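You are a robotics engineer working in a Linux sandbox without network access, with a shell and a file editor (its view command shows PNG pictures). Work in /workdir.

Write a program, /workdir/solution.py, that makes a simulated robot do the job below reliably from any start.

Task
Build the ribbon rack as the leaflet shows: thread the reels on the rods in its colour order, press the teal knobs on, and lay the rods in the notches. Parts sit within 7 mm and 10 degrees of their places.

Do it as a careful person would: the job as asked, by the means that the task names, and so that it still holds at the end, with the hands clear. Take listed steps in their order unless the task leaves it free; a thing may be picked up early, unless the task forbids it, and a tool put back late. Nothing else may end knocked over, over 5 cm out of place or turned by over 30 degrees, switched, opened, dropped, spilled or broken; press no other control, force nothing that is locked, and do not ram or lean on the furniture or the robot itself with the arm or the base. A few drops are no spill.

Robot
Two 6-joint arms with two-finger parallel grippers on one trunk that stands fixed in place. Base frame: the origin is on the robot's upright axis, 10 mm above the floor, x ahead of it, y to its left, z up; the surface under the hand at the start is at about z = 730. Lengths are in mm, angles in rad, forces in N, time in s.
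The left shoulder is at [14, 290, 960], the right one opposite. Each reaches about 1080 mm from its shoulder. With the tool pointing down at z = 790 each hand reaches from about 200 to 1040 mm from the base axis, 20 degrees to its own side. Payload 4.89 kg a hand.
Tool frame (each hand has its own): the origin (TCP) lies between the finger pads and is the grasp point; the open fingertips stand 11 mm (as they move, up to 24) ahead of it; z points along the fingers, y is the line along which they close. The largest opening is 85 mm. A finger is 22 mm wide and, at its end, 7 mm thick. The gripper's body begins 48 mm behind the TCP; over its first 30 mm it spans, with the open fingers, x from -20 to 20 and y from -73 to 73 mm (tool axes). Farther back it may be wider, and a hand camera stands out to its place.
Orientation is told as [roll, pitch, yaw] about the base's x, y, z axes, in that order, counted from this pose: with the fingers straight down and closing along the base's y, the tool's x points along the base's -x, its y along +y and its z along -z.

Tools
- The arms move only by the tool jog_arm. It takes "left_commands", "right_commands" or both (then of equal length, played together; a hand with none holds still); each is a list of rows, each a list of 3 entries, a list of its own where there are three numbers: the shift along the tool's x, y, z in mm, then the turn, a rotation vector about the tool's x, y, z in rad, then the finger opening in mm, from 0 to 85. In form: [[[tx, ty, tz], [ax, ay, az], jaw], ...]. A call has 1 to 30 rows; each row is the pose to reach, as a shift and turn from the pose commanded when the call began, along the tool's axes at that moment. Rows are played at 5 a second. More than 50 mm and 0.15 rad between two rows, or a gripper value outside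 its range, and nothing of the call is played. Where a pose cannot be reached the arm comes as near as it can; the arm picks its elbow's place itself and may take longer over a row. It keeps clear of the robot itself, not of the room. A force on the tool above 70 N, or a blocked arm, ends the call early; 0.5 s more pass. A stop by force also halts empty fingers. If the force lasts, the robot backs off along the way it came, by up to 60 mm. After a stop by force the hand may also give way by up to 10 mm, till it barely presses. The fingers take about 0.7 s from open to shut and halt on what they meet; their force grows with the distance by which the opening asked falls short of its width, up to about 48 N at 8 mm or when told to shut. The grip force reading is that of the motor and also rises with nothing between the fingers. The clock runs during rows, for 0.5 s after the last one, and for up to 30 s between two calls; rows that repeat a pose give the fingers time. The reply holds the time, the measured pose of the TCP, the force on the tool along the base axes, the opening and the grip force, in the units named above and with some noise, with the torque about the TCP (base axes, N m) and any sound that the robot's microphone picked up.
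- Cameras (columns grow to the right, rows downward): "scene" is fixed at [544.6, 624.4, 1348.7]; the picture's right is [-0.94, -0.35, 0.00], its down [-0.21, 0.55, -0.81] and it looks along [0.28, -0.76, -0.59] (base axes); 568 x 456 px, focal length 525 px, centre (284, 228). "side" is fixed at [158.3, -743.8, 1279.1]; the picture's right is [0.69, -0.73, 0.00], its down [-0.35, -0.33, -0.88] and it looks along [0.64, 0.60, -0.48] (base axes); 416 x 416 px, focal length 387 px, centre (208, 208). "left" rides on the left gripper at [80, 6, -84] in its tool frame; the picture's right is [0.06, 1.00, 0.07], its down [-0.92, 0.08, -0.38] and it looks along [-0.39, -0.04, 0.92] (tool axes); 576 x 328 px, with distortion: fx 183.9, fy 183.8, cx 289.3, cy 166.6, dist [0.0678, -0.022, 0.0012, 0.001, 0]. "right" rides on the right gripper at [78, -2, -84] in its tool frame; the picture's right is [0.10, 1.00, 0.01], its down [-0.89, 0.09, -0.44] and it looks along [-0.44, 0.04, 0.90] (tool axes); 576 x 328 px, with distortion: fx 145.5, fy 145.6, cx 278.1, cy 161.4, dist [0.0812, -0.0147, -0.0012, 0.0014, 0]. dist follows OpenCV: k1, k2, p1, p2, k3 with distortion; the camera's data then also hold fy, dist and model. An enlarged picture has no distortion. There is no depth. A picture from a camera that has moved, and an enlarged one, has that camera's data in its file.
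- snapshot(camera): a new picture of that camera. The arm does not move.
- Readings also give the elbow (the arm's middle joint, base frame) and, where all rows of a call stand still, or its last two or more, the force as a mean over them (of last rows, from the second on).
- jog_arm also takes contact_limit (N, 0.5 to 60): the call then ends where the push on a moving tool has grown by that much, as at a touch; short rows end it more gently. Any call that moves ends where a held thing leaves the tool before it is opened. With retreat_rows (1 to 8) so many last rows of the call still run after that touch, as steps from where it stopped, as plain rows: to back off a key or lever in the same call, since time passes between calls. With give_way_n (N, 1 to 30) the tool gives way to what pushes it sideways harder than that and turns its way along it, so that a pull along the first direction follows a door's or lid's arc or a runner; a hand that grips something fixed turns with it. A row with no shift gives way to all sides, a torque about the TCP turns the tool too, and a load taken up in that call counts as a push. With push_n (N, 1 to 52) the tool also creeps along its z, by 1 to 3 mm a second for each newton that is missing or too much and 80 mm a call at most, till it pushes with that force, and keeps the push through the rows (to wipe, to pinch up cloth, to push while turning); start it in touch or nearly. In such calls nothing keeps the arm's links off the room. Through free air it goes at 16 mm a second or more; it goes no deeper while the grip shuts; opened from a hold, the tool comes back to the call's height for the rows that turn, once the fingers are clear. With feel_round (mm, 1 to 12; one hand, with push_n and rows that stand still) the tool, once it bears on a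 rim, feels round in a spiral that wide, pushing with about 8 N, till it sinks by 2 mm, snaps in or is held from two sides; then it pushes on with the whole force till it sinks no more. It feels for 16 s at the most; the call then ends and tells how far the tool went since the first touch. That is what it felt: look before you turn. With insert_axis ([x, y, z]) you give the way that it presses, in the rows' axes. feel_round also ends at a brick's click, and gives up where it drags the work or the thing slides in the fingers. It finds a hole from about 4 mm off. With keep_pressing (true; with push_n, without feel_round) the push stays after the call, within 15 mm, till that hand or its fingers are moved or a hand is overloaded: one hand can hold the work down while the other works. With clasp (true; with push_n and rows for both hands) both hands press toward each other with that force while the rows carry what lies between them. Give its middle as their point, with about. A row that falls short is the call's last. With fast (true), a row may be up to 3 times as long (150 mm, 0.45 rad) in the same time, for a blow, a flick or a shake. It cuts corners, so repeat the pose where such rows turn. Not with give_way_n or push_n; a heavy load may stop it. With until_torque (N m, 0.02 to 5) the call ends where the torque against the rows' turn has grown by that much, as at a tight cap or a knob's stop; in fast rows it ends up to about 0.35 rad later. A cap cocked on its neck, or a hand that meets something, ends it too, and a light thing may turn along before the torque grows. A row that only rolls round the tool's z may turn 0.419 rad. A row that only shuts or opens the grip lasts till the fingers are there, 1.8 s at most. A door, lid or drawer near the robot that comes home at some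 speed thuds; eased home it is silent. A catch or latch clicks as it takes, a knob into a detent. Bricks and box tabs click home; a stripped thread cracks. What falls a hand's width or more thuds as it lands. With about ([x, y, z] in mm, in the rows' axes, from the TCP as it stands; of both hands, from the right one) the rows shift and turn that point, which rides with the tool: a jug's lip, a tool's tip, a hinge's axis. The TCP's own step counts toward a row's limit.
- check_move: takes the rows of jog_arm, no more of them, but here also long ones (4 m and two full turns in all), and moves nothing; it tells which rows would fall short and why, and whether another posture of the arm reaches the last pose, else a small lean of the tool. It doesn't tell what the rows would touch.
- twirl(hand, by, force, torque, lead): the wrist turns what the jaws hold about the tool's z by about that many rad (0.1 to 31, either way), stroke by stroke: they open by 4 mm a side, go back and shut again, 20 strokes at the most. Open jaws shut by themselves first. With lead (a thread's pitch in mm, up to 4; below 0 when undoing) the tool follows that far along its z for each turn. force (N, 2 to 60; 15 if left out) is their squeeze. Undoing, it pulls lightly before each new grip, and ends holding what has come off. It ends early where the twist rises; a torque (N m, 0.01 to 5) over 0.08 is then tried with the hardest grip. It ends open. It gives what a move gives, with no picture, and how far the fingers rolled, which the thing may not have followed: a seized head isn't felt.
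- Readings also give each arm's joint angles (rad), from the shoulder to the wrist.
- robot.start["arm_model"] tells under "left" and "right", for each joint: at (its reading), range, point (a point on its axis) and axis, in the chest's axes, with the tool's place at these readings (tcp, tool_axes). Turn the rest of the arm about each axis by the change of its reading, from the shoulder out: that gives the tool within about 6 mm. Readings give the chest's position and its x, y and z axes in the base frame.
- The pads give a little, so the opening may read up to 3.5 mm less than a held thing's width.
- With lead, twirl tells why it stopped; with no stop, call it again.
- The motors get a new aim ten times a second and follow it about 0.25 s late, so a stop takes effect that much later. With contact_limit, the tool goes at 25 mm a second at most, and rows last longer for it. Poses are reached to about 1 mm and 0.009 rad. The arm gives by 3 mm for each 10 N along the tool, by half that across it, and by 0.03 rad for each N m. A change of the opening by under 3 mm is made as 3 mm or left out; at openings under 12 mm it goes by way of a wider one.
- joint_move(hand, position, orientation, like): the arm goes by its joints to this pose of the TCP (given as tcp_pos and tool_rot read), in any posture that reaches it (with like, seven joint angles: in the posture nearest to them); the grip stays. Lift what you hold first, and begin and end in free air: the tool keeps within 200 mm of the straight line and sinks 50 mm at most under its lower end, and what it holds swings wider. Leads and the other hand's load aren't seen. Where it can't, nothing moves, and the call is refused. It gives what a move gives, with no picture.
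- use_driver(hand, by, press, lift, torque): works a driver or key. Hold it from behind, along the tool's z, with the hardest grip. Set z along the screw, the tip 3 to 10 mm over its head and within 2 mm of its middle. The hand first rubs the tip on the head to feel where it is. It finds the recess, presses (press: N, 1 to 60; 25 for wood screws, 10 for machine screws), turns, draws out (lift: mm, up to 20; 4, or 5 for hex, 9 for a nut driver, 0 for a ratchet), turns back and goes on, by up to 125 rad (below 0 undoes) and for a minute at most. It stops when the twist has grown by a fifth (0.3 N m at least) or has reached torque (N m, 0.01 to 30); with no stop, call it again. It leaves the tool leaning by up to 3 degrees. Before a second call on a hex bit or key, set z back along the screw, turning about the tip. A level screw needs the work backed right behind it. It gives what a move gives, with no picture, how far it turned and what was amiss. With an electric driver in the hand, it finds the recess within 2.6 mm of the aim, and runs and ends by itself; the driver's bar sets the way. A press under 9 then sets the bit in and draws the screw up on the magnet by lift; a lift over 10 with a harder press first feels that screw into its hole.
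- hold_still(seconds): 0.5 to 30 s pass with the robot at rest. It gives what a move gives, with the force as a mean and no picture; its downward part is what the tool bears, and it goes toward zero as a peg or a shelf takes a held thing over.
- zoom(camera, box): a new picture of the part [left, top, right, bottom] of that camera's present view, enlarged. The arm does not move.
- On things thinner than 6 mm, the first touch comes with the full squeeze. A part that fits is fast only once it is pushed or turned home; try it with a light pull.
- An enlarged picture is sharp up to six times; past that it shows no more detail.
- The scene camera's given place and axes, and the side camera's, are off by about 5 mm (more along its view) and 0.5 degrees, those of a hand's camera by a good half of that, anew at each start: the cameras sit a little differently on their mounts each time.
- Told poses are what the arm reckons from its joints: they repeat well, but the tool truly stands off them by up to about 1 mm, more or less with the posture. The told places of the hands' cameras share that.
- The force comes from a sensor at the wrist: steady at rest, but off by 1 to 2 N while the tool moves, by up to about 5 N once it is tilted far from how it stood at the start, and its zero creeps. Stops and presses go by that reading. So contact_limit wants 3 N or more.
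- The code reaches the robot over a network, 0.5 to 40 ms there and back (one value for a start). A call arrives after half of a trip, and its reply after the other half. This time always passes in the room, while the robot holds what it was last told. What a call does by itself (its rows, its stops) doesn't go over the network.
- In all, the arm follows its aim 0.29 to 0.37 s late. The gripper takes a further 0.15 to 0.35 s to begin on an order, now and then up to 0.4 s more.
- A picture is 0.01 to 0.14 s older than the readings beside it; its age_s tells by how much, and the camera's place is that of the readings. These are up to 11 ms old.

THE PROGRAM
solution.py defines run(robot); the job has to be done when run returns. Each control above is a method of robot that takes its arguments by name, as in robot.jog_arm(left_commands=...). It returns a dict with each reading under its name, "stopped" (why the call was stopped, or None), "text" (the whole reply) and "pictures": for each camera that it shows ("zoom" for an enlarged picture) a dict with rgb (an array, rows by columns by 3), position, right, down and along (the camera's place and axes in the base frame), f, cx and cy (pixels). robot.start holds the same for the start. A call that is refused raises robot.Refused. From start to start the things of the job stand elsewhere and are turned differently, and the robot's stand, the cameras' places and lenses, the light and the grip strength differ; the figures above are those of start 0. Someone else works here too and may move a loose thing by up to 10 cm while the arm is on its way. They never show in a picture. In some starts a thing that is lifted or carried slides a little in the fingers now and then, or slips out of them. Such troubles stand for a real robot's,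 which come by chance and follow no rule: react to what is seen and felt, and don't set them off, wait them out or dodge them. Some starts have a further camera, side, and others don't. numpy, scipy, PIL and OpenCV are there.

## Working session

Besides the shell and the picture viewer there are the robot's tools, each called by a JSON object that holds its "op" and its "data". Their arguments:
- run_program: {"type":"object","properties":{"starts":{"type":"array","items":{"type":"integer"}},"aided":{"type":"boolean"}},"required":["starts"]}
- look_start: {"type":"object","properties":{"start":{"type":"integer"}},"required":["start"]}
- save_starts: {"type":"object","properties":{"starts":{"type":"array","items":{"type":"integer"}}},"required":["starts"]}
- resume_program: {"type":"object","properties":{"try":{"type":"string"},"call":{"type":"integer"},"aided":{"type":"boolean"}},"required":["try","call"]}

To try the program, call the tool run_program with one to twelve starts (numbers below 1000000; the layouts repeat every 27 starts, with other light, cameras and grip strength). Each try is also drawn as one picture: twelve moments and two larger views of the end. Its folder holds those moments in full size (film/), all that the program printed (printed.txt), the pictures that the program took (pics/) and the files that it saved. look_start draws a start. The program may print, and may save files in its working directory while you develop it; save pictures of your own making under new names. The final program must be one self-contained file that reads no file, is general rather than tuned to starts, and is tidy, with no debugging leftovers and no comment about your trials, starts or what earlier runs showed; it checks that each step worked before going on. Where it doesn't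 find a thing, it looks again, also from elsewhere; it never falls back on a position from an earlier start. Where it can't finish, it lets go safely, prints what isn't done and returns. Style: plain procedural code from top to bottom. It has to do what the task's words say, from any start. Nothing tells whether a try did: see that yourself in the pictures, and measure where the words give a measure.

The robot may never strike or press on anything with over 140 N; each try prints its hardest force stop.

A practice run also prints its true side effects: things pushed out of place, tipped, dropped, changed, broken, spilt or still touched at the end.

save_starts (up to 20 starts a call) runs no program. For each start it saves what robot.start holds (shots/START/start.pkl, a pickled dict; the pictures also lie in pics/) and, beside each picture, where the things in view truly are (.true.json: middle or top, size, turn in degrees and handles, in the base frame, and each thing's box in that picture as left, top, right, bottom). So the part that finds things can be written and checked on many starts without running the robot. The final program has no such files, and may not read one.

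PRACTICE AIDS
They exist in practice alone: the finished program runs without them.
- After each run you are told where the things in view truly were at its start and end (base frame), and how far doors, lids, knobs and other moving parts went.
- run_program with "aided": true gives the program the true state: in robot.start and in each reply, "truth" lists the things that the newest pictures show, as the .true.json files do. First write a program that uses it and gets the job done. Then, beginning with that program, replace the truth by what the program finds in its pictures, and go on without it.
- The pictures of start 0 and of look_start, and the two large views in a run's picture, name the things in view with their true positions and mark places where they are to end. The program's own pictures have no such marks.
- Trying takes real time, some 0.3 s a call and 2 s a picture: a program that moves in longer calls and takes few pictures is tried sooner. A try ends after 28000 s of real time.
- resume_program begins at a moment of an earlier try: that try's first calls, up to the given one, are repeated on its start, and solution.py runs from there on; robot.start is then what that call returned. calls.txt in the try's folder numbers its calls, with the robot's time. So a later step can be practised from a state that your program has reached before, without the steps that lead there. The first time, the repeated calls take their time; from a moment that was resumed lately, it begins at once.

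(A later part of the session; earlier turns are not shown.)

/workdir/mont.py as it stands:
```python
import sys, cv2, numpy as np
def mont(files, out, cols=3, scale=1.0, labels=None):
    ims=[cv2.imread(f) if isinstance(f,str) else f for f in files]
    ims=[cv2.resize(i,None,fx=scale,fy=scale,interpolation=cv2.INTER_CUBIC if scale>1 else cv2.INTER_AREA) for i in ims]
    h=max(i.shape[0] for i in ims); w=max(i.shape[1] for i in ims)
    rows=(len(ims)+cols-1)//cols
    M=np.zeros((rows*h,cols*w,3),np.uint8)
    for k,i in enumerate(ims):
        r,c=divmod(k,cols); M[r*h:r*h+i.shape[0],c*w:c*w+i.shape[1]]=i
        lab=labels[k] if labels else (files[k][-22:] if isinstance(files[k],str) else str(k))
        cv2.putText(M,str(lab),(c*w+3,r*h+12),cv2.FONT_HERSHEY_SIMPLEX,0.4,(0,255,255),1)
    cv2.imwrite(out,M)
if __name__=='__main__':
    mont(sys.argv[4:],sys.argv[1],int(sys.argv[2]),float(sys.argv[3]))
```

View /workdir/v/a.png

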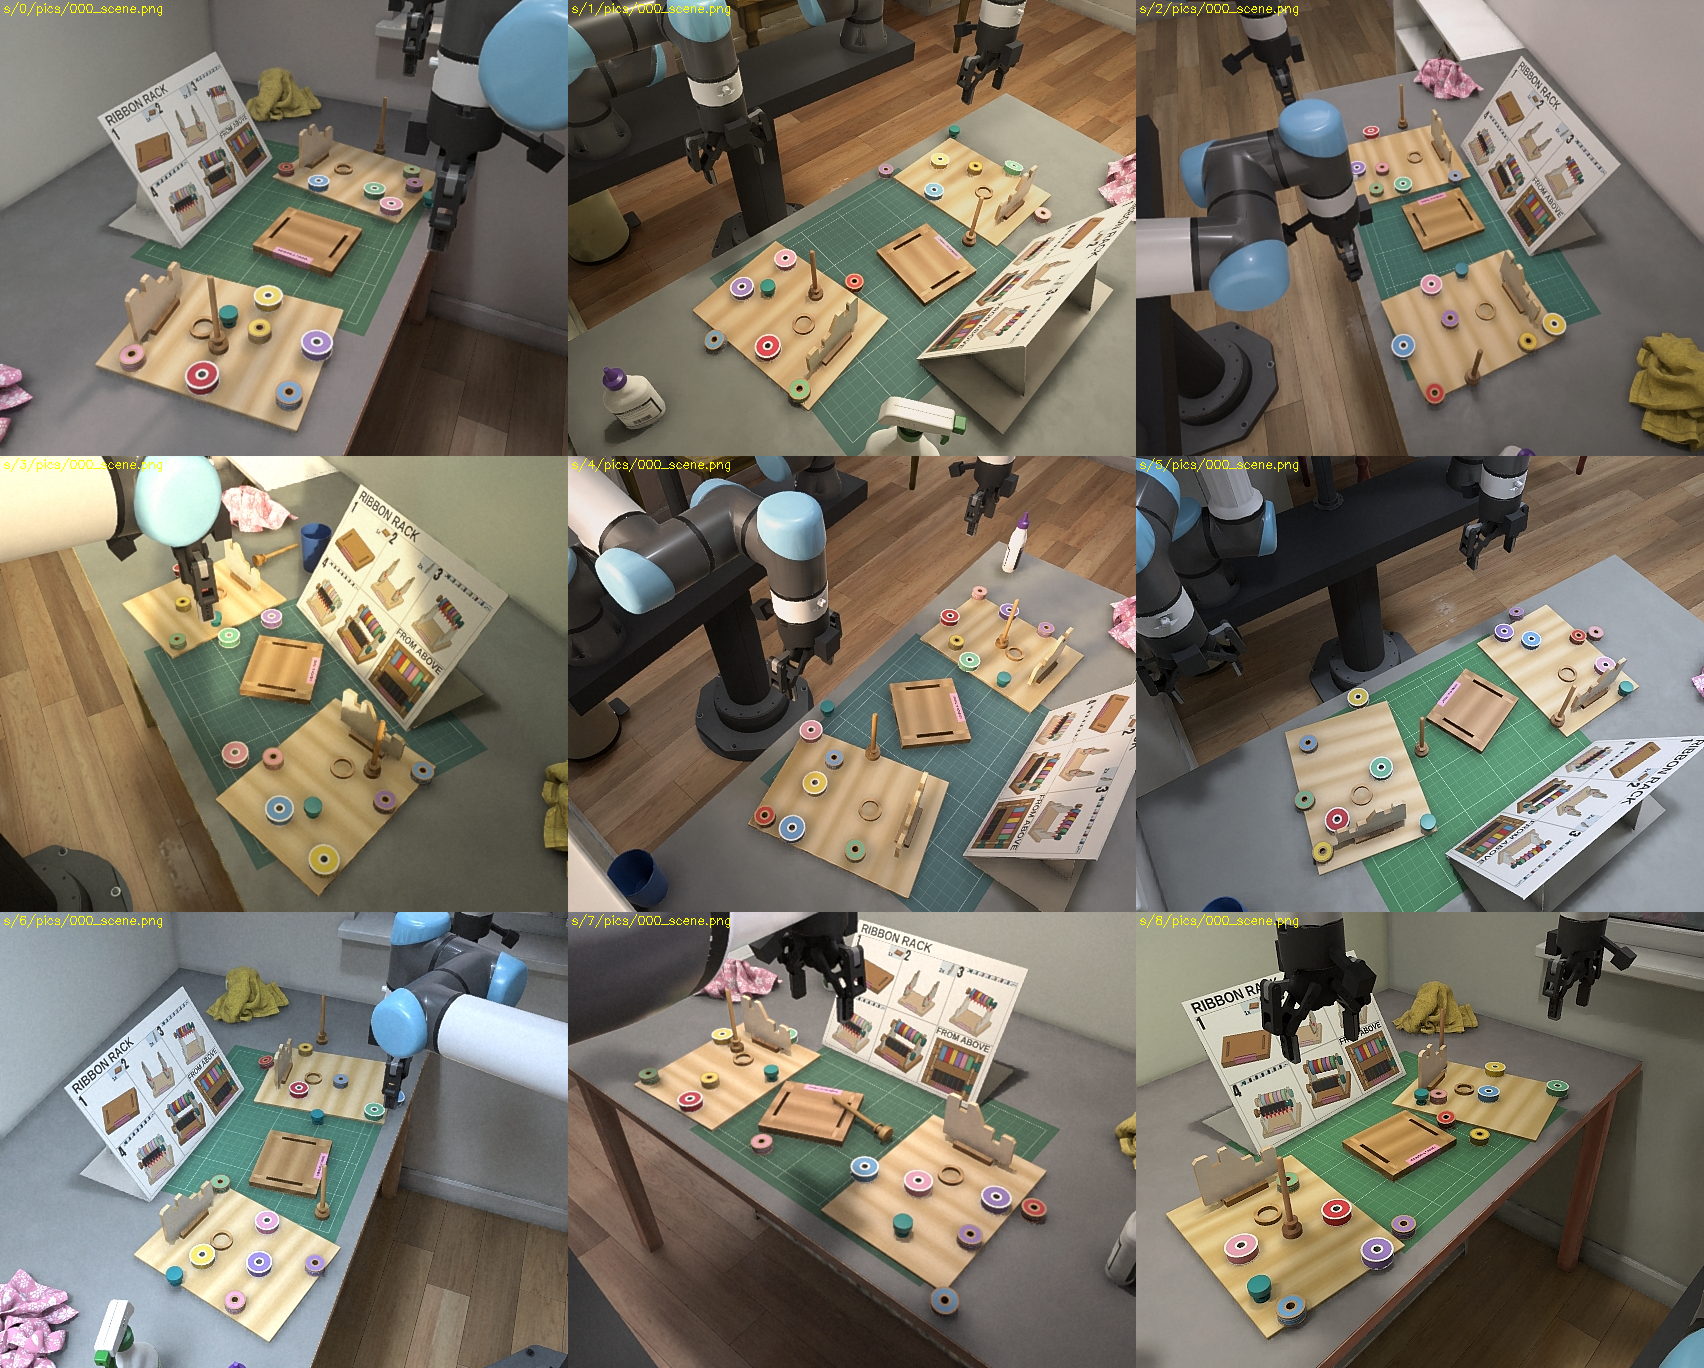

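View /workdir/v/b.png

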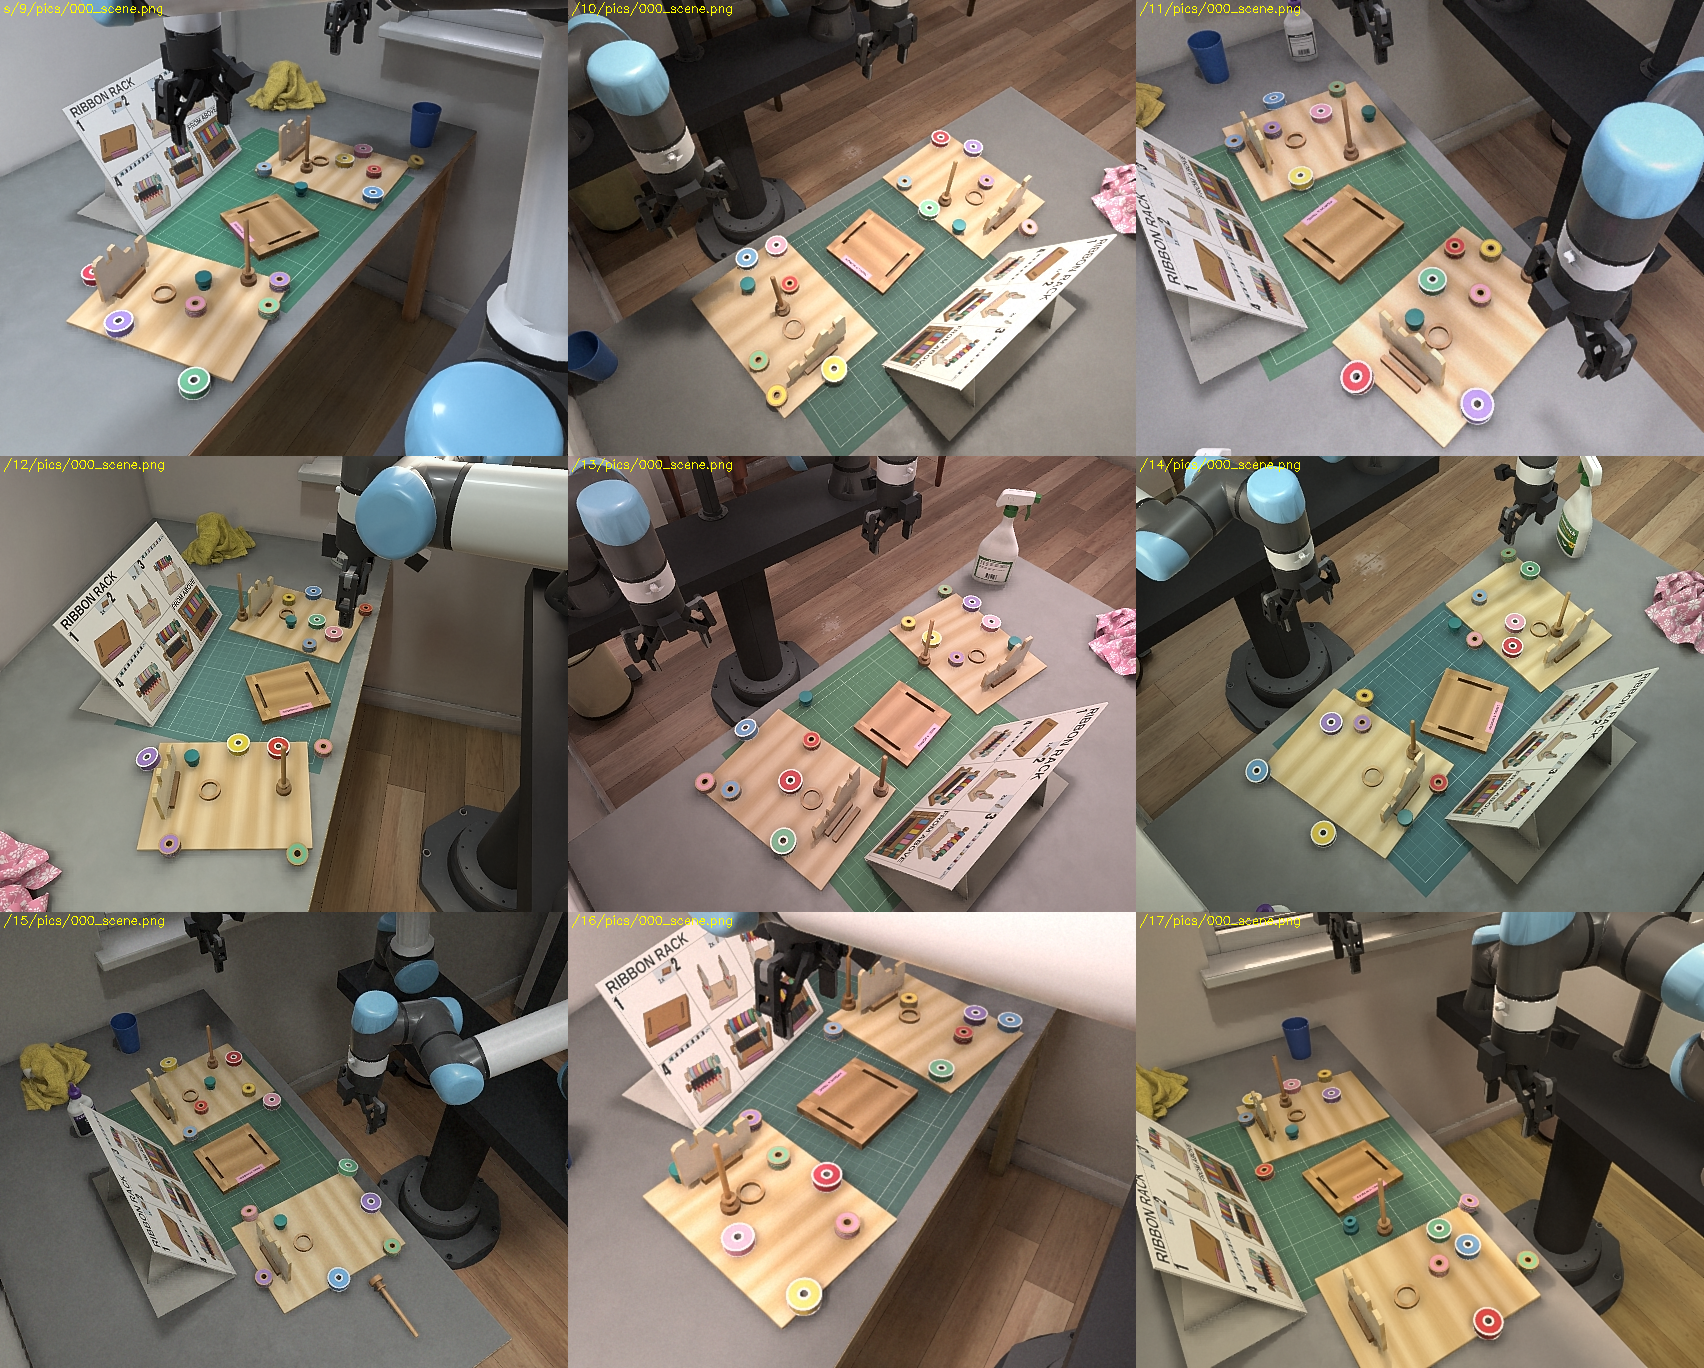

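View /workdir/v/c.png

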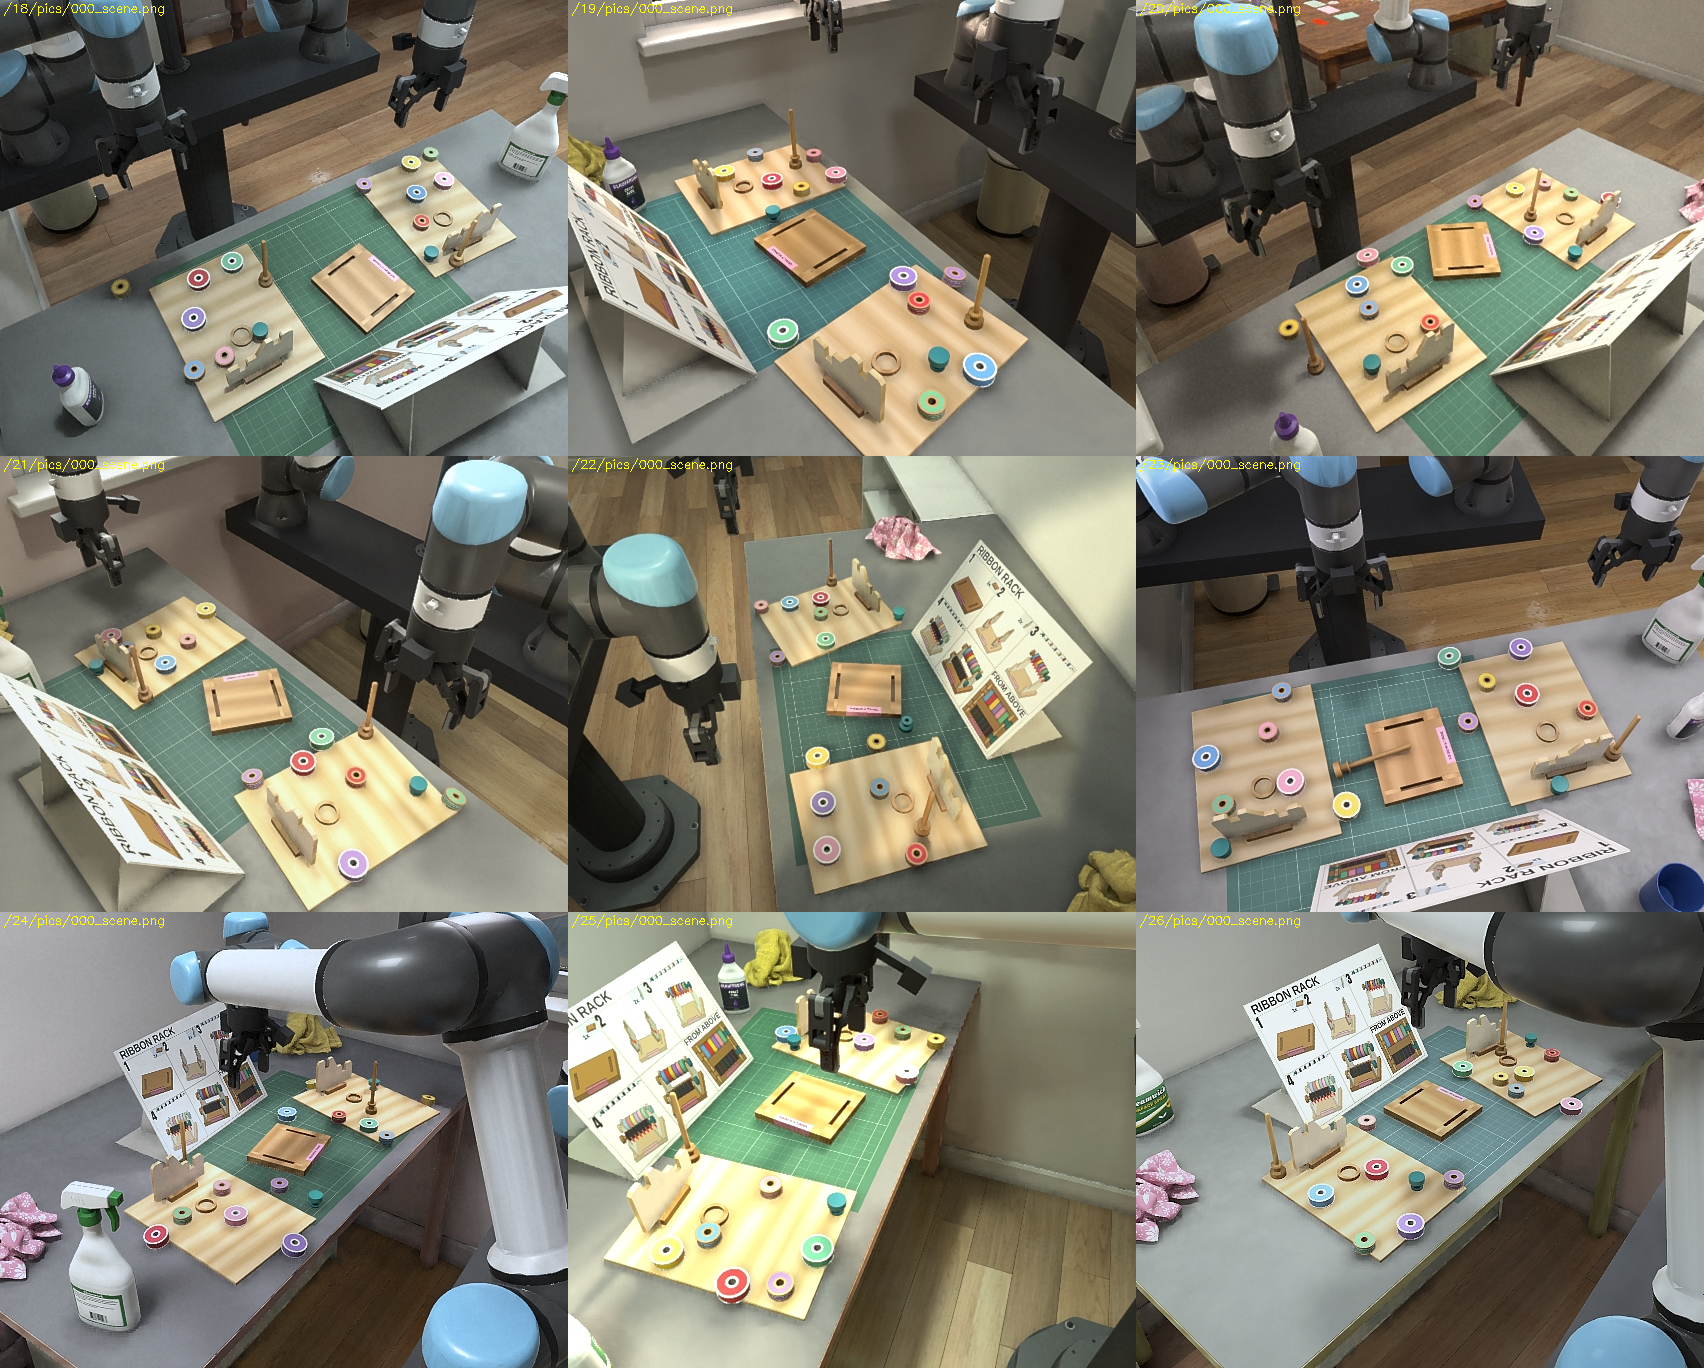

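```bash
cd /workdir; cat > tr.py <<'E'
import json,glob,pickle
def truth(s):
    out={}
    for f in sorted(glob.glob(f'/workdir/shots/{s}/pics/*.true.json')):
        for t in json.load(open(f))['things']:
            out[(t['name'],tuple(t.get('centre',t.get('top',[0]))))]=t
    return list(out.values())
def start(s): return pickle.load(open(f'/workdir/shots/{s}/start.pkl','rb'))
E
python3 - <<'E'
from tr import *
import collections
names=collections.Counter()
for s in range(40):
    T=truth(s)
    for t in T: names[t['name']]+=1
    d=start(s)
    print(s,list(d['pictures'].keys())[3:], 'f',d['pictures']['left']['f'],d['pictures']['right']['f'],d['pictures']['left']['rgb'].shape[:2], end=' | ')
    for t in sorted(T,key=lambda t:t['name']):
        if 'base' in t['name'] or 'side' in t['name'] or 'rod' in t['name']:
            print(t['name'][-4:],[int(x) for x in t['centre']],int(t['yaw']),t['tilt'],end='; ')
    print()
print(names)
E
```

```text
0 ['side'] f 183.9 145.5 (328, 576) | side [948, 135, 789] 91 0; side [873, -442, 789] 75 0;  rod [832, 160, 810] -26 0;  rod [743, -554, 802] -53 0; base [790, -140, 739] 172 0; 
1 ['side'] f 165.0 131.6 (328, 576) | side [813, 262, 796] 97 0; side [848, -272, 796] 103 0;  rod [820, 117, 809] 38 0;  rod [734, -233, 816] 76 0; base [807, -3, 747] 177 0; 
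2 ['side'] f 164.6 119.2 (328, 576) | side [938, 106, 806] 87 0; side [901, -399, 806] 93 0;  rod [879, 264, 820] -101 0;  rod [726, -524, 828] 90 0; base [839, -127, 754] -180 0; 
3 ['side'] f 209.2 152.3 (328, 576) | side [742, 310, 795] 106 0; side [790, -224, 795] 113 0;  rod [861, 392, 749] -81 94;  rod [766, -279, 816] -79 0; base [720, 6, 747] 55 0; 
4 ['side'] f 192.2 131.1 (328, 576) | side [940, 169, 792] 81 0; side [883, -339, 792] 102 0;  rod [823, 192, 814] 138 0;  rod [742, -252, 814] 42 0; base [780, -92, 742] 133 0; 
5 ['side'] f 129.4 187.6 (328, 576) | side [834, 176, 804] 90 0; side [815, -394, 804] 76 0;  rod [838, 66, 826] -111 0;  rod [725, -220, 818] -113 0; base [708, -68, 755] -70 0; 
6 ['side'] f 118.8 130.5 (328, 576) | side [902, 188, 803] 75 0; side [893, -327, 803] 94 0;  rod [665, 74, 817] -96 0;  rod [846, -506, 817] 2 0; base [768, -36, 753] -85 0; 
7 ['side'] f 178.0 186.5 (328, 576) | side [736, 325, 803] 98 0; side [781, -219, 803] 95 0;  rod [675, 359, 824] -95 0;  rod [696, -11, 764] -1 85; base [648, 71, 752] 120 0; 
8 ['side'] f 122.4 197.5 (328, 576) | side [795, 394, 790] 88 0; side [832, -113, 790] 108 0;  rod [658, 392, 811] -22 0;  rod [875, -188, 811] 34 0; base [712, 107, 739] -91 0; 
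9 ['side'] f 136.1 156.5 (328, 576) | side [692, 328, 791] 105 0; side [737, -237, 791] 96 0;  rod [522, 190, 812] -116 0;  rod [665, -192, 812] 151 0; base [600, 36, 742] 160 0; 
10 ['side'] f 113.9 210.8 (328, 576) | side [876, 354, 800] 96 0; side [902, -190, 800] 97 0;  rod [762, 276, 822] -17 0;  rod [773, -196, 822] 106 0; base [771, 53, 748] 12 0; 
11 ['side'] f 165.9 147.1 (328, 576) | side [693, 344, 795] 106 0; side [775, -198, 795] 94 0;  rod [443, 297, 817] -86 0;  rod [608, -112, 817] 58 0; base [694, 65, 745] 23 0; 
12 ['side'] f 137.8 159.4 (328, 576) | side [794, 414, 800] 111 0; side [844, -172, 800] 85 0;  rod [592, 336, 821] 99 0;  rod [876, -113, 821] 76 0; base [673, 97, 752] -141 0; 
13 ['side'] f 127.4 175.9 (328, 576) | side [852, 265, 789] 88 0; side [884, -241, 789] 106 0;  rod [707, 152, 811] 33 0;  rod [899, -145, 811] -43 0; base [806, -4, 739] 102 0; 
14 ['side'] f 218.1 150.0 (328, 576) | side [813, 358, 795] 89 0; side [843, -155, 795] 104 0;  rod [767, 384, 817] 71 0;  rod [782, -75, 817] 44 0; base [777, 79, 744] 118 0; 
15 ['side'] f 183.4 126.8 (328, 576) | side [809, 218, 800] 92 0; side [855, -312, 800] -82 0;  rod [636, 439, 750] -168 94;  rod [674, -403, 821] -31 0; base [759, -74, 749] -174 0; 
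16 ['side'] f 169.9 240.5 (328, 576) | side [734, 236, 797] 78 0; side [732, -284, 797] 78 0;  rod [669, 289, 818] 102 0;  rod [781, -234, 818] 75 0; base [622, -6, 748] 83 0; 
17 ['side'] f 137.2 167.6 (328, 576) | side [777, 288, 790] 93 0; side [788, -270, 790] 92 0;  rod [671, 135, 803] -178 0;  rod [721, -332, 811] -13 0; base [672, -20, 741] -169 0; 
18 ['side'] f 160.9 148.7 (328, 576) | side [793, 303, 803] 87 0; side [816, -219, 803] 90 0;  rod [822, 249, 823] -33 0;  rod [659, -120, 823] 129 0; base [770, 43, 754] -171 0; 
19 ['side'] f 174.0 172.3 (328, 576) | side [800, 294, 793] 106 0; side [854, -278, 793] 97 0;  rod [560, 267, 815] 37 0;  rod [638, -321, 815] -113 0; base [722, -33, 743] 106 0; 
20 ['side'] f 204.2 147.9 (328, 576) | side [838, 184, 796] 86 0; side [817, -352, 796] 82 0;  rod [700, 131, 818] 118 0;  rod [676, -476, 810] 110 0; base [658, -72, 747] 141 0; 
21 ['side'] f 194.4 153.6 (328, 576) | side [730, 299, 797] 78 0; side [727, -229, 797] 92 0;  rod [477, 248, 818] 82 0;  rod [729, -123, 818] -106 0; base [586, 25, 749] -31 0; 
22 ['side'] f 148.7 163.3 (328, 576) | side [824, 267, 799] 112 0; side [883, -311, 799] 98 0;  rod [742, 355, 820] -62 0;  rod [832, -377, 820] -70 0; base [778, -38, 750] -11 0; 
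23 ['side'] f 185.9 212.5 (328, 576) | side [789, 403, 796] 95 0; side [809, -150, 796] -84 0;  rod [777, 503, 818] 105 0;  rod [713, 49, 758] -140 84; base [712, 124, 745] -174 0; 
24 ['side'] f 208.1 203.0 (328, 576) | side [747, 181, 806] 85 0; side [724, -407, 806] 77 0;  rod [775, 132, 827] 142 0;  rod [580, -354, 827] -162 0; base [653, -89, 757] -81 0; 
25 ['side'] f 131.3 144.2 (328, 576) | side [894, 246, 793] 92 0; side [877, -341, 793] 78 0;  rod [922, 140, 815] -22 0;  rod [826, -396, 815] -86 0; base [775, -66, 741] 173 0; 
26 ['side'] f 137.1 156.5 (328, 576) | side [757, 124, 792] 85 0; side [714, -441, 792] 75 0;  rod [790, 213, 813] 134 0;  rod [673, -446, 813] 85 0; base [670, -143, 741] -5 0; 
27 ['side'] f 173.6 151.3 (328, 576) | side [948, 135, 789] 91 0; side [873, -442, 789] 75 0;  rod [832, 160, 810] -26 0;  rod [743, -554, 802] -53 0; base [790, -140, 739] 172 0; 
28 ['side'] f 198.9 172.4 (328, 576) | side [813, 262, 796] 97 0; side [848, -272, 796] 103 0;  rod [820, 117, 809] 38 0;  rod [734, -233, 816] 76 0; base [807, -3, 747] 177 0; 
29 ['side'] f 132.3 138.6 (328, 576) | side [938, 106, 806] 87 0; side [901, -399, 806] 93 0;  rod [879, 264, 820] -101 0;  rod [726, -524, 828] 90 0; base [839, -127, 754] -180 0; 
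30 ['side'] f 148.8 169.4 (328, 576) | side [742, 310, 795] 106 0; side [790, -224, 795] 113 0;  rod [864, 393, 749] -80 94;  rod [766, -279, 816] -79 0; base [720, 6, 747] 55 0; 
31 ['side'] f 180.7 134.9 (328, 576) | side [940, 169, 792] 81 0; side [883, -339, 792] 102 0;  rod [823, 192, 814] 138 0;  rod [742, -252, 814] 42 0; base [780, -92, 742] 133 0; 
32 ['side'] f 119.9 144.2 (328, 576) | side [834, 176, 804] 90 0; side [815, -394, 804] 76 0;  rod [838, 66, 826] -111 0;  rod [725, -220, 818] -113 0; base [708, -68, 755] -70 0; 
33 ['side'] f 207.0 221.8 (328, 576) | side [902, 188, 803] 75 0; side [893, -327, 803] 94 0;  rod [665, 74, 817] -96 0;  rod [846, -506, 817] 2 0; base [768, -36, 753] -85 0; 
34 ['side'] f 174.3 184.5 (328, 576) | side [736, 325, 803] 98 0; side [781, -219, 803] 95 0;  rod [675, 359, 824] -95 0;  rod [691, -11, 765] -4 85; base [648, 71, 752] 120 0; 
35 ['side'] f 137.1 148.3 (328, 576) | side [795, 394, 790] 88 0; side [832, -113, 790] 108 0;  rod [658, 392, 811] -22 0;  rod [875, -188, 811] 34 0; base [712, 107, 739] -91 0; 
36 ['side'] f 194.9 134.2 (328, 576) | side [692, 328, 791] 105 0; side [737, -237, 791] 96 0;  rod [522, 190, 812] -116 0;  rod [665, -192, 812] 151 0; base [600, 36, 742] 160 0; 
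37 ['side'] f 185.6 186.3 (328, 576) | side [876, 354, 800] 96 0; side [902, -190, 800] 97 0;  rod [762, 276, 822] -17 0;  rod [773, -196, 822] 106 0; base [771, 53, 748] 12 0; 
38 ['side'] f 151.3 211.9 (328, 576) | side [693, 344, 795] 106 0; side [775, -198, 795] 94 0;  rod [443, 298, 817] -86 0;  rod [608, -112, 817] 59 0; base [694, 66, 745] 23 0; 
39 ['side'] f 141.7 168.6 (328, 576) | side [794, 414, 800] 111 0; side [844, -172, 800] 85 0;  rod [592, 336, 821] 99 0;  rod [876, -113, 821] 76 0; base [673, 97, 752] -141 0; 
Counter({'rack side': 80, 'reel rod': 80, 'ribbon rack base': 40, 'pink twine reel': 40, 'yellow twine reel': 40, 'green twine reel': 40, 'blue twine reel': 40, 'purple twine reel': 40, 'red twine reel': 40, 'blue ribbon reel': 40, 'red ribbon reel': 40, 'yellow ribbon reel': 40, 'purple ribbon reel': 40, 'pink ribbon reel': 40})
```

```bash
cd /workdir; cat > lib0.py <<'E'
import numpy as np, cv2, pickle, time
from scipy.spatial.transform import Rotation as Rot
DOWN=np.diag([-1.,1.,-1.])
S={}
def rot_of(rpy): return Rot.from_euler('xyz',rpy).as_matrix()@DOWN
def rpy_of(R): return Rot.from_matrix(R@DOWN.T).as_euler('xyz')
def pose(h):
    r=S['r']; return np.array(r[h+'_tcp_pos']),rot_of(r[h+'_tool_rot'])
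def move(robot,h,p,R=None,jaw=85,step=45,**kw):
    p0,R0=pose(h)
    if R is None: R=R0
    d=R0.T@(np.array(p,float)-p0); rv=Rot.from_matrix(R0.T@R).as_rotvec()
    n=int(max(1,np.ceil(np.linalg.norm(d)/step),np.ceil(np.linalg.norm(rv)/0.14)))
    rows=[[(d*(i+1)/n).tolist(),(rv*(i+1)/n).tolist(),jaw] for i in range(n)]
    S['r']=robot.jog_arm(**{h+'_commands':rows},**kw)
    return S['r']
E
cat lib0.py > solution.py; cat >> solution.py <<'E'
def run(robot):
    S['r']=robot.start
    print([k for k in dir(robot)])
    t=time.time()
    r=robot.zoom(camera='scene',box=[90,40,290,250]); print(r.keys(), r['text'], {k:(v if k!='rgb' else v.shape) for k,v in r['pictures']['zoom'].items()},time.time()-t)
    r=robot.zoom(camera='scene',box=[110,250,250,380])
    r=robot.zoom(camera='scene',box=[245,190,370,290])
    r=robot.zoom(camera='scene',box=[230,270,340,380])
    t=time.time()
    r=move(robot,'right',[860,-140,1020],rot_of([0,-0.3,0])); print(r.keys(), r['text'],r['pictures'].keys(),time.time()-t)
    t=time.time()
    r=robot.snapshot(camera='right'); print(r['text'],time.time()-t)
    r=robot.zoom(camera='right',box=[150,60,420,270]); print(r['text'], {k:(v if k!='rgb' else v.shape) for k,v in r['pictures']['zoom'].items()})
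    r=move(robot,'right',[860,-140,980],rot_of([0,-0.7,0]))
    r=robot.snapshot(camera='right')
    r=robot.zoom(camera='right',box=[150,40,420,250]); print(r['text'], {k:(v if k!='rgb' else v.shape) for k,v in r['pictures']['zoom'].items()})
    r=robot.zoom(camera='right',box=[0,0,576,328]); print(r['text'], {k:(v if k!='rgb' else v.shape) for k,v in r['pictures']['zoom'].items()})
    r=robot.zoom(camera='right',box=[0,0,100,50]); print(r['text'], {k:(v if k!='rgb' else v.shape) for k,v in r['pictures']['zoom'].items()})
    print(robot.check_move(right_commands=[[[0,0,-100],[0,0,0],85],[[0,0,900],[0,0,0],85]]))
E
```

```text
(no output)
```

{"op": "run_program", "data": {"starts": [0]}}

```text
start 0: the program ran to its end; ended at 5 s after 13 calls; force stops 0; side effects: none; picture: runs/003_start0/film.png
truly, at the start (base frame, mm): ribbon rack base middle [790.0, -140.0, 739.0], turned 172.0 degrees; rack side middle [948.0, 135.0, 789.0], turned 91.0 degrees; reel rod middle [832.0, 160.0, 810.0], turned -26.0 degrees; pink twine reel middle [938.0, 228.0, 747.0], turned 130.0 degrees; yellow twine reel middle [784.0, 114.0, 747.0], turned 99.0 degrees; green twine reel middle [648.0, -452.0, 747.0], turned -145.0 degrees; blue twine reel middle [700.0, 208.0, 747.0], turned 101.0 degrees; purple twine reel middle [632.0, -397.0, 747.0], turned 147.0 degrees; red twine reel middle [920.0, -365.0, 747.0], turned 54.0 degrees; rack side middle [873.0, -442.0, 789.0], turned 75.0 degrees; reel rod middle [743.0, -554.0, 802.0], turned -53.0 degrees; blue ribbon reel middle [831.0, -332.0, 747.0], turned 95.0 degrees; red ribbon reel middle [825.0, 224.0, 747.0], turned -143.0 degrees; yellow ribbon reel middle [798.0, 44.0, 747.0],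 turned -44.0 degrees; purple ribbon reel middle [692.0, 111.0, 747.0], turned -115.0 degrees; pink ribbon reel middle [663.0, -297.0, 747.0], turned 108.0 degrees
truly, at the end (base frame, mm): ribbon rack base middle [790.0, -140.0, 739.0], turned 172.0 degrees; rack side middle [948.0, 135.0, 789.0], turned 91.0 degrees; reel rod middle [832.0, 160.0, 810.0], turned -26.0 degrees; pink twine reel middle [938.0, 228.0, 747.0], turned 130.0 degrees; yellow twine reel middle [784.0, 114.0, 747.0], turned 99.0 degrees; green twine reel middle [648.0, -452.0, 747.0], turned -145.0 degrees; blue twine reel middle [700.0, 208.0, 747.0], turned 101.0 degrees; purple twine reel middle [632.0, -397.0, 747.0], turned 147.0 degrees; red twine reel middle [920.0, -365.0, 747.0], turned 54.0 degrees; rack side middle [873.0, -442.0, 789.0], turned 75.0 degrees; reel rod middle [743.0, -554.0, 802.0], turned -53.0 degrees; blue ribbon reel middle [831.0, -332.0, 747.0], turned 95.0 degrees; red ribbon reel middle [825.0, 224.0, 747.0], turned -143.0 degrees; yellow ribbon reel middle [798.0, 44.0, 747.0], turned -44.0 degrees; purple ribbon reel middle [692.0, 111.0, 747.0], turned -115.0 degrees; pink ribbon reel middle [663.0, -297.0, 747.0], turned 108.0 degrees
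, 'right_elbow', "right joints allow a turn about the tool's z of", 'chest position', 'chest axes', 'pictures']) time: 2.8
left_tcp_pos: [550.7, 103.2, 1007.9]
left_tool_rot: [0.0, 0.0, 0.002]
left_wrist_force: [-0.1, 0.1, 0.4]
left_moment: [-0.03, 0.0, 0.02]
left_width: 85.2
left_grasp_force: 0.1
left_joint angles: [0.342, 0.23, 0.0, 1.663, 1.892, 1.571, 0.342]
left_elbow: [149.1, 381.1, 1373.9]
right_tcp_pos: [859.8, -140.7, 1020.0]
right_tool_rot: [-0.002, -0.295, -0.003]
right_wrist_force: [-0.1, -0.9, -0.1]
right_moment: [0.1, -0.01, 0.03]
right_width: 85.2
right_grasp_force: 0.2
right_joint angles: [0.194, 0.737, 0.0, 0.965, 1.991, 1.628, 0.188]
right_elbow: [339.1, -358.1, 1275.0]
right joints allow a turn about the tool's z of: [2.793, -3.142]
chest position: [0.1, -0.0, 960.0]
chest axes: [[1.0, 0.0, 0.0], [0.0, 1.0, 0.0], [0.0, 0.0, 1.0]] dict_keys([]) 1.7826216220855713
taken 0.3845095634460449
1.61 times; it has an f, cx and cy of its own {'position': array([ 761.9, -142.2, 1079.2]), 'right': array([-0.0856,  0.9956, -0.036 ]), 'down': array([0.7294, 0.0873, 0.6785]), 'along': array([ 0.6787,  0.0318, -0.7337]), 'f': 234.4, 'cx': 278.9, 'cy': 157.5, 'age_s': 0.048, 'rgb': (326, 576, 3)}
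1.62 times; it has an f, cx and cy of its own {'position': array([ 746.4, -141.8,  995. ]), 'right': array([-0.0721,  0.9951, -0.0672]), 'down': array([0.3971, 0.0904, 0.9132]), 'along': array([ 0.9149,  0.0392, -0.4018]), 'f': 235.0, 'cx': 278.9, 'cy': 186.8, 'age_s': 0.035, 'rgb': (326, 576, 3)}
1.04 times; it has an f, cx and cy of its own {'position': array([ 746.4, -141.7,  995. ]), 'right': array([-0.0721,  0.9951, -0.0672]), 'down': array([0.3971, 0.0904, 0.9132]), 'along': array([ 0.9149,  0.0391, -0.4018]), 'f': 151.1, 'cx': 274.1, 'cy': 157.3, 'age_s': 0.021, 'rgb': (326, 576, 3)}
5.92 times; it has an f, cx and cy of its own {'position': array([ 746.4, -141.7,  995. ]), 'right': array([-0.0721,  0.9951, -0.0673]), 'down': array([0.3971, 0.0904, 0.9132]), 'along': array([ 0.9149,  0.0391, -0.4018]), 'f': 861.2, 'cx': 1530.4, 'cy': 899.7, 'age_s': 0.041, 'rgb': (326, 576, 3)}
{'stopped': None, 'text': 'right hand would fall short: row 2 (row 2: joint 3 at its end (1 is at the shoulder); short by 578.0 mm and 0.0 rad; no clear posture reaches the last pose from here)', 'right hand would fall short': 'row 2 (row 2: joint 3 at its end (1 is at the shoulder); short by 578.0 mm and 0.0 rad; no clear posture reaches the last pose from here)', 'pictures': {}}
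```

```bash
cd /workdir; ls -R runs/003_start0; head -c 2500 runs/003_start0/printed.txt; cat runs/003_start0/calls.txt; python3 mont.py v/a.png 3 1 runs/003_start0/pics/*.png
```

```text
runs/003_start0:
calls.txt
film
film.png
pics
printed.txt
solution.py

runs/003_start0/film:
00_0s.png
01_0s.png
02_0s.png
03_5s.png
04_5s.png
05_5s.png
06_5s.png
07_5s.png
08_5s.png
09_5s.png
10_5s.png
11_5s.png

runs/003_start0/pics:
000_left.json
000_left.png
000_right.json
000_right.png
000_scene.json
000_scene.png
000_side.json
000_side.png
001_zoom.json
001_zoom.png
002_zoom.json
002_zoom.png
003_zoom.json
003_zoom.png
004_zoom.json
004_zoom.png
006_right.json
006_right.png
007_zoom.json
007_zoom.png
010_right.json
010_right.png
011_zoom.json
011_zoom.png
012_zoom.json
012_zoom.png
013_zoom.json
013_zoom.png
['Refused', '__class__', '__copy__', '__deepcopy__', '__delattr__', '__dict__', '__dir__', '__doc__', '__eq__', '__firstlineno__', '__format__', '__ge__', '__getattr__', '__getattribute__', '__getstate__', '__gt__', '__hash__', '__init__', '__init_subclass__', '__le__', '__lt__', '__module__', '__ne__', '__new__', '__reduce__', '__reduce_ex__', '__repr__', '__setattr__', '__sizeof__', '__static_attributes__', '__str__', '__subclasshook__', '__weakref__', '_answer', '_n', 'start']
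dict_keys(['stopped', 'text', '2.17 times; it has an f, cx and cy of its own', 'pictures']) 2.17 times; it has an f, cx and cy of its own {'position': array([ 544.6,  624.4, 1348.7]), 'right': array([-0.9368, -0.3498,  0.    ]), 'down': array([-0.2055,  0.5503, -0.8093]), 'along': array([ 0.2831, -0.7582, -0.5874]), 'f': 1139.6, 'cx': 488.1, 'cy': 408.2, 'age_s': 0.059, 'rgb': (456, 568, 3)} 0.4131050109863281
dict_keys(['stopped', 'text', 'time', 'left_tcp_pos', 'left_tool_rot', 'left_wrist_force', 'left_moment', 'left_width', 'left_grasp_force', 'left_joint angles', 'left_elbow', 'right_tcp_pos', 'right_tool_rot', 'right_wrist_force', 'right_moment', 'right_width', 'right_grasp_force', 'right_joint angles', 'right_elbow', "right joints allow a turn about the tool's z of", 'chest position', 'chest axes', 'pictures']) time: 2.8
left_tcp_pos: [550.7, 103.2, 1007.9]
left_tool_rot: [0.0, 0.0, 0.002]
left_wrist_force: [-0.1, 0.1, 0.4]
left_moment: [-0.03, 0.0, 0.02]
left_width: 85.2
left_grasp_force: 0.1
left_joint angles: [0.342, 0.23, 0.0, 1.663, 1.892, 1.571, 0.342]
left_elbow: [149.1, 381.1, 1373.9]
right_tcp_pos: [859.8, -140.7, 1020.0]
right_tool_rot: [-0.002, -0.295, -0.003]
right_wrist_force: [-0.1, -0.9, -0.1]
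right_moment: [0.1, -0.01, 0.03]
right_width: 85.2
right_grasp_force: 0.2
right_joint angles: [0.194, 0.737, 0.0, 0.965, 1.991, 1.628, 0.188]
right_elbow: [339.1, -358.1, 1275.0]
right joints allow a turn about the tool's z of: [2.793, -3.142]
chest position: [0.1, -0.0, 960.0]
chest axes: [[1.0, 0.0, 0.0], [0.0, 1.0, 0.0], [0.0, 0.0, 1.0]] dict_keys([]) 1.7826216220855713
taken 0.3845095634460449
1.61 times; it has an f, cx and cy of its own {'position': array([ 761.9, -142.2, 1079.2]), 'right': array([-0.0856,  0.9956, -0.036 ]), 'down': array([0.7294, 0.0873, 0.6785]), 'along': array([ 0.6787,  0.0318, -0.7337]), 'f': 234.4, 'cx': 278.9, 'cy': 157.5, 'age_s': 0.048, 'rgb': (326, 576, 3)}
1.62 times; it has an f, cx and cy of its own {'position': array([ 746.4, -141.81 0.0 s zoom
2 0.0 s zoom
3 0.1 s zoom
4 0.1 s zoom
5 2.8 s jog_arm
6 2.8 s snapshot
7 2.8 s zoom
8 5.0 s jog_arm
9 5.0 s snapshot
10 5.0 s zoom
11 5.1 s zoom
12 5.1 s zoom
13 5.1 s check_move
```

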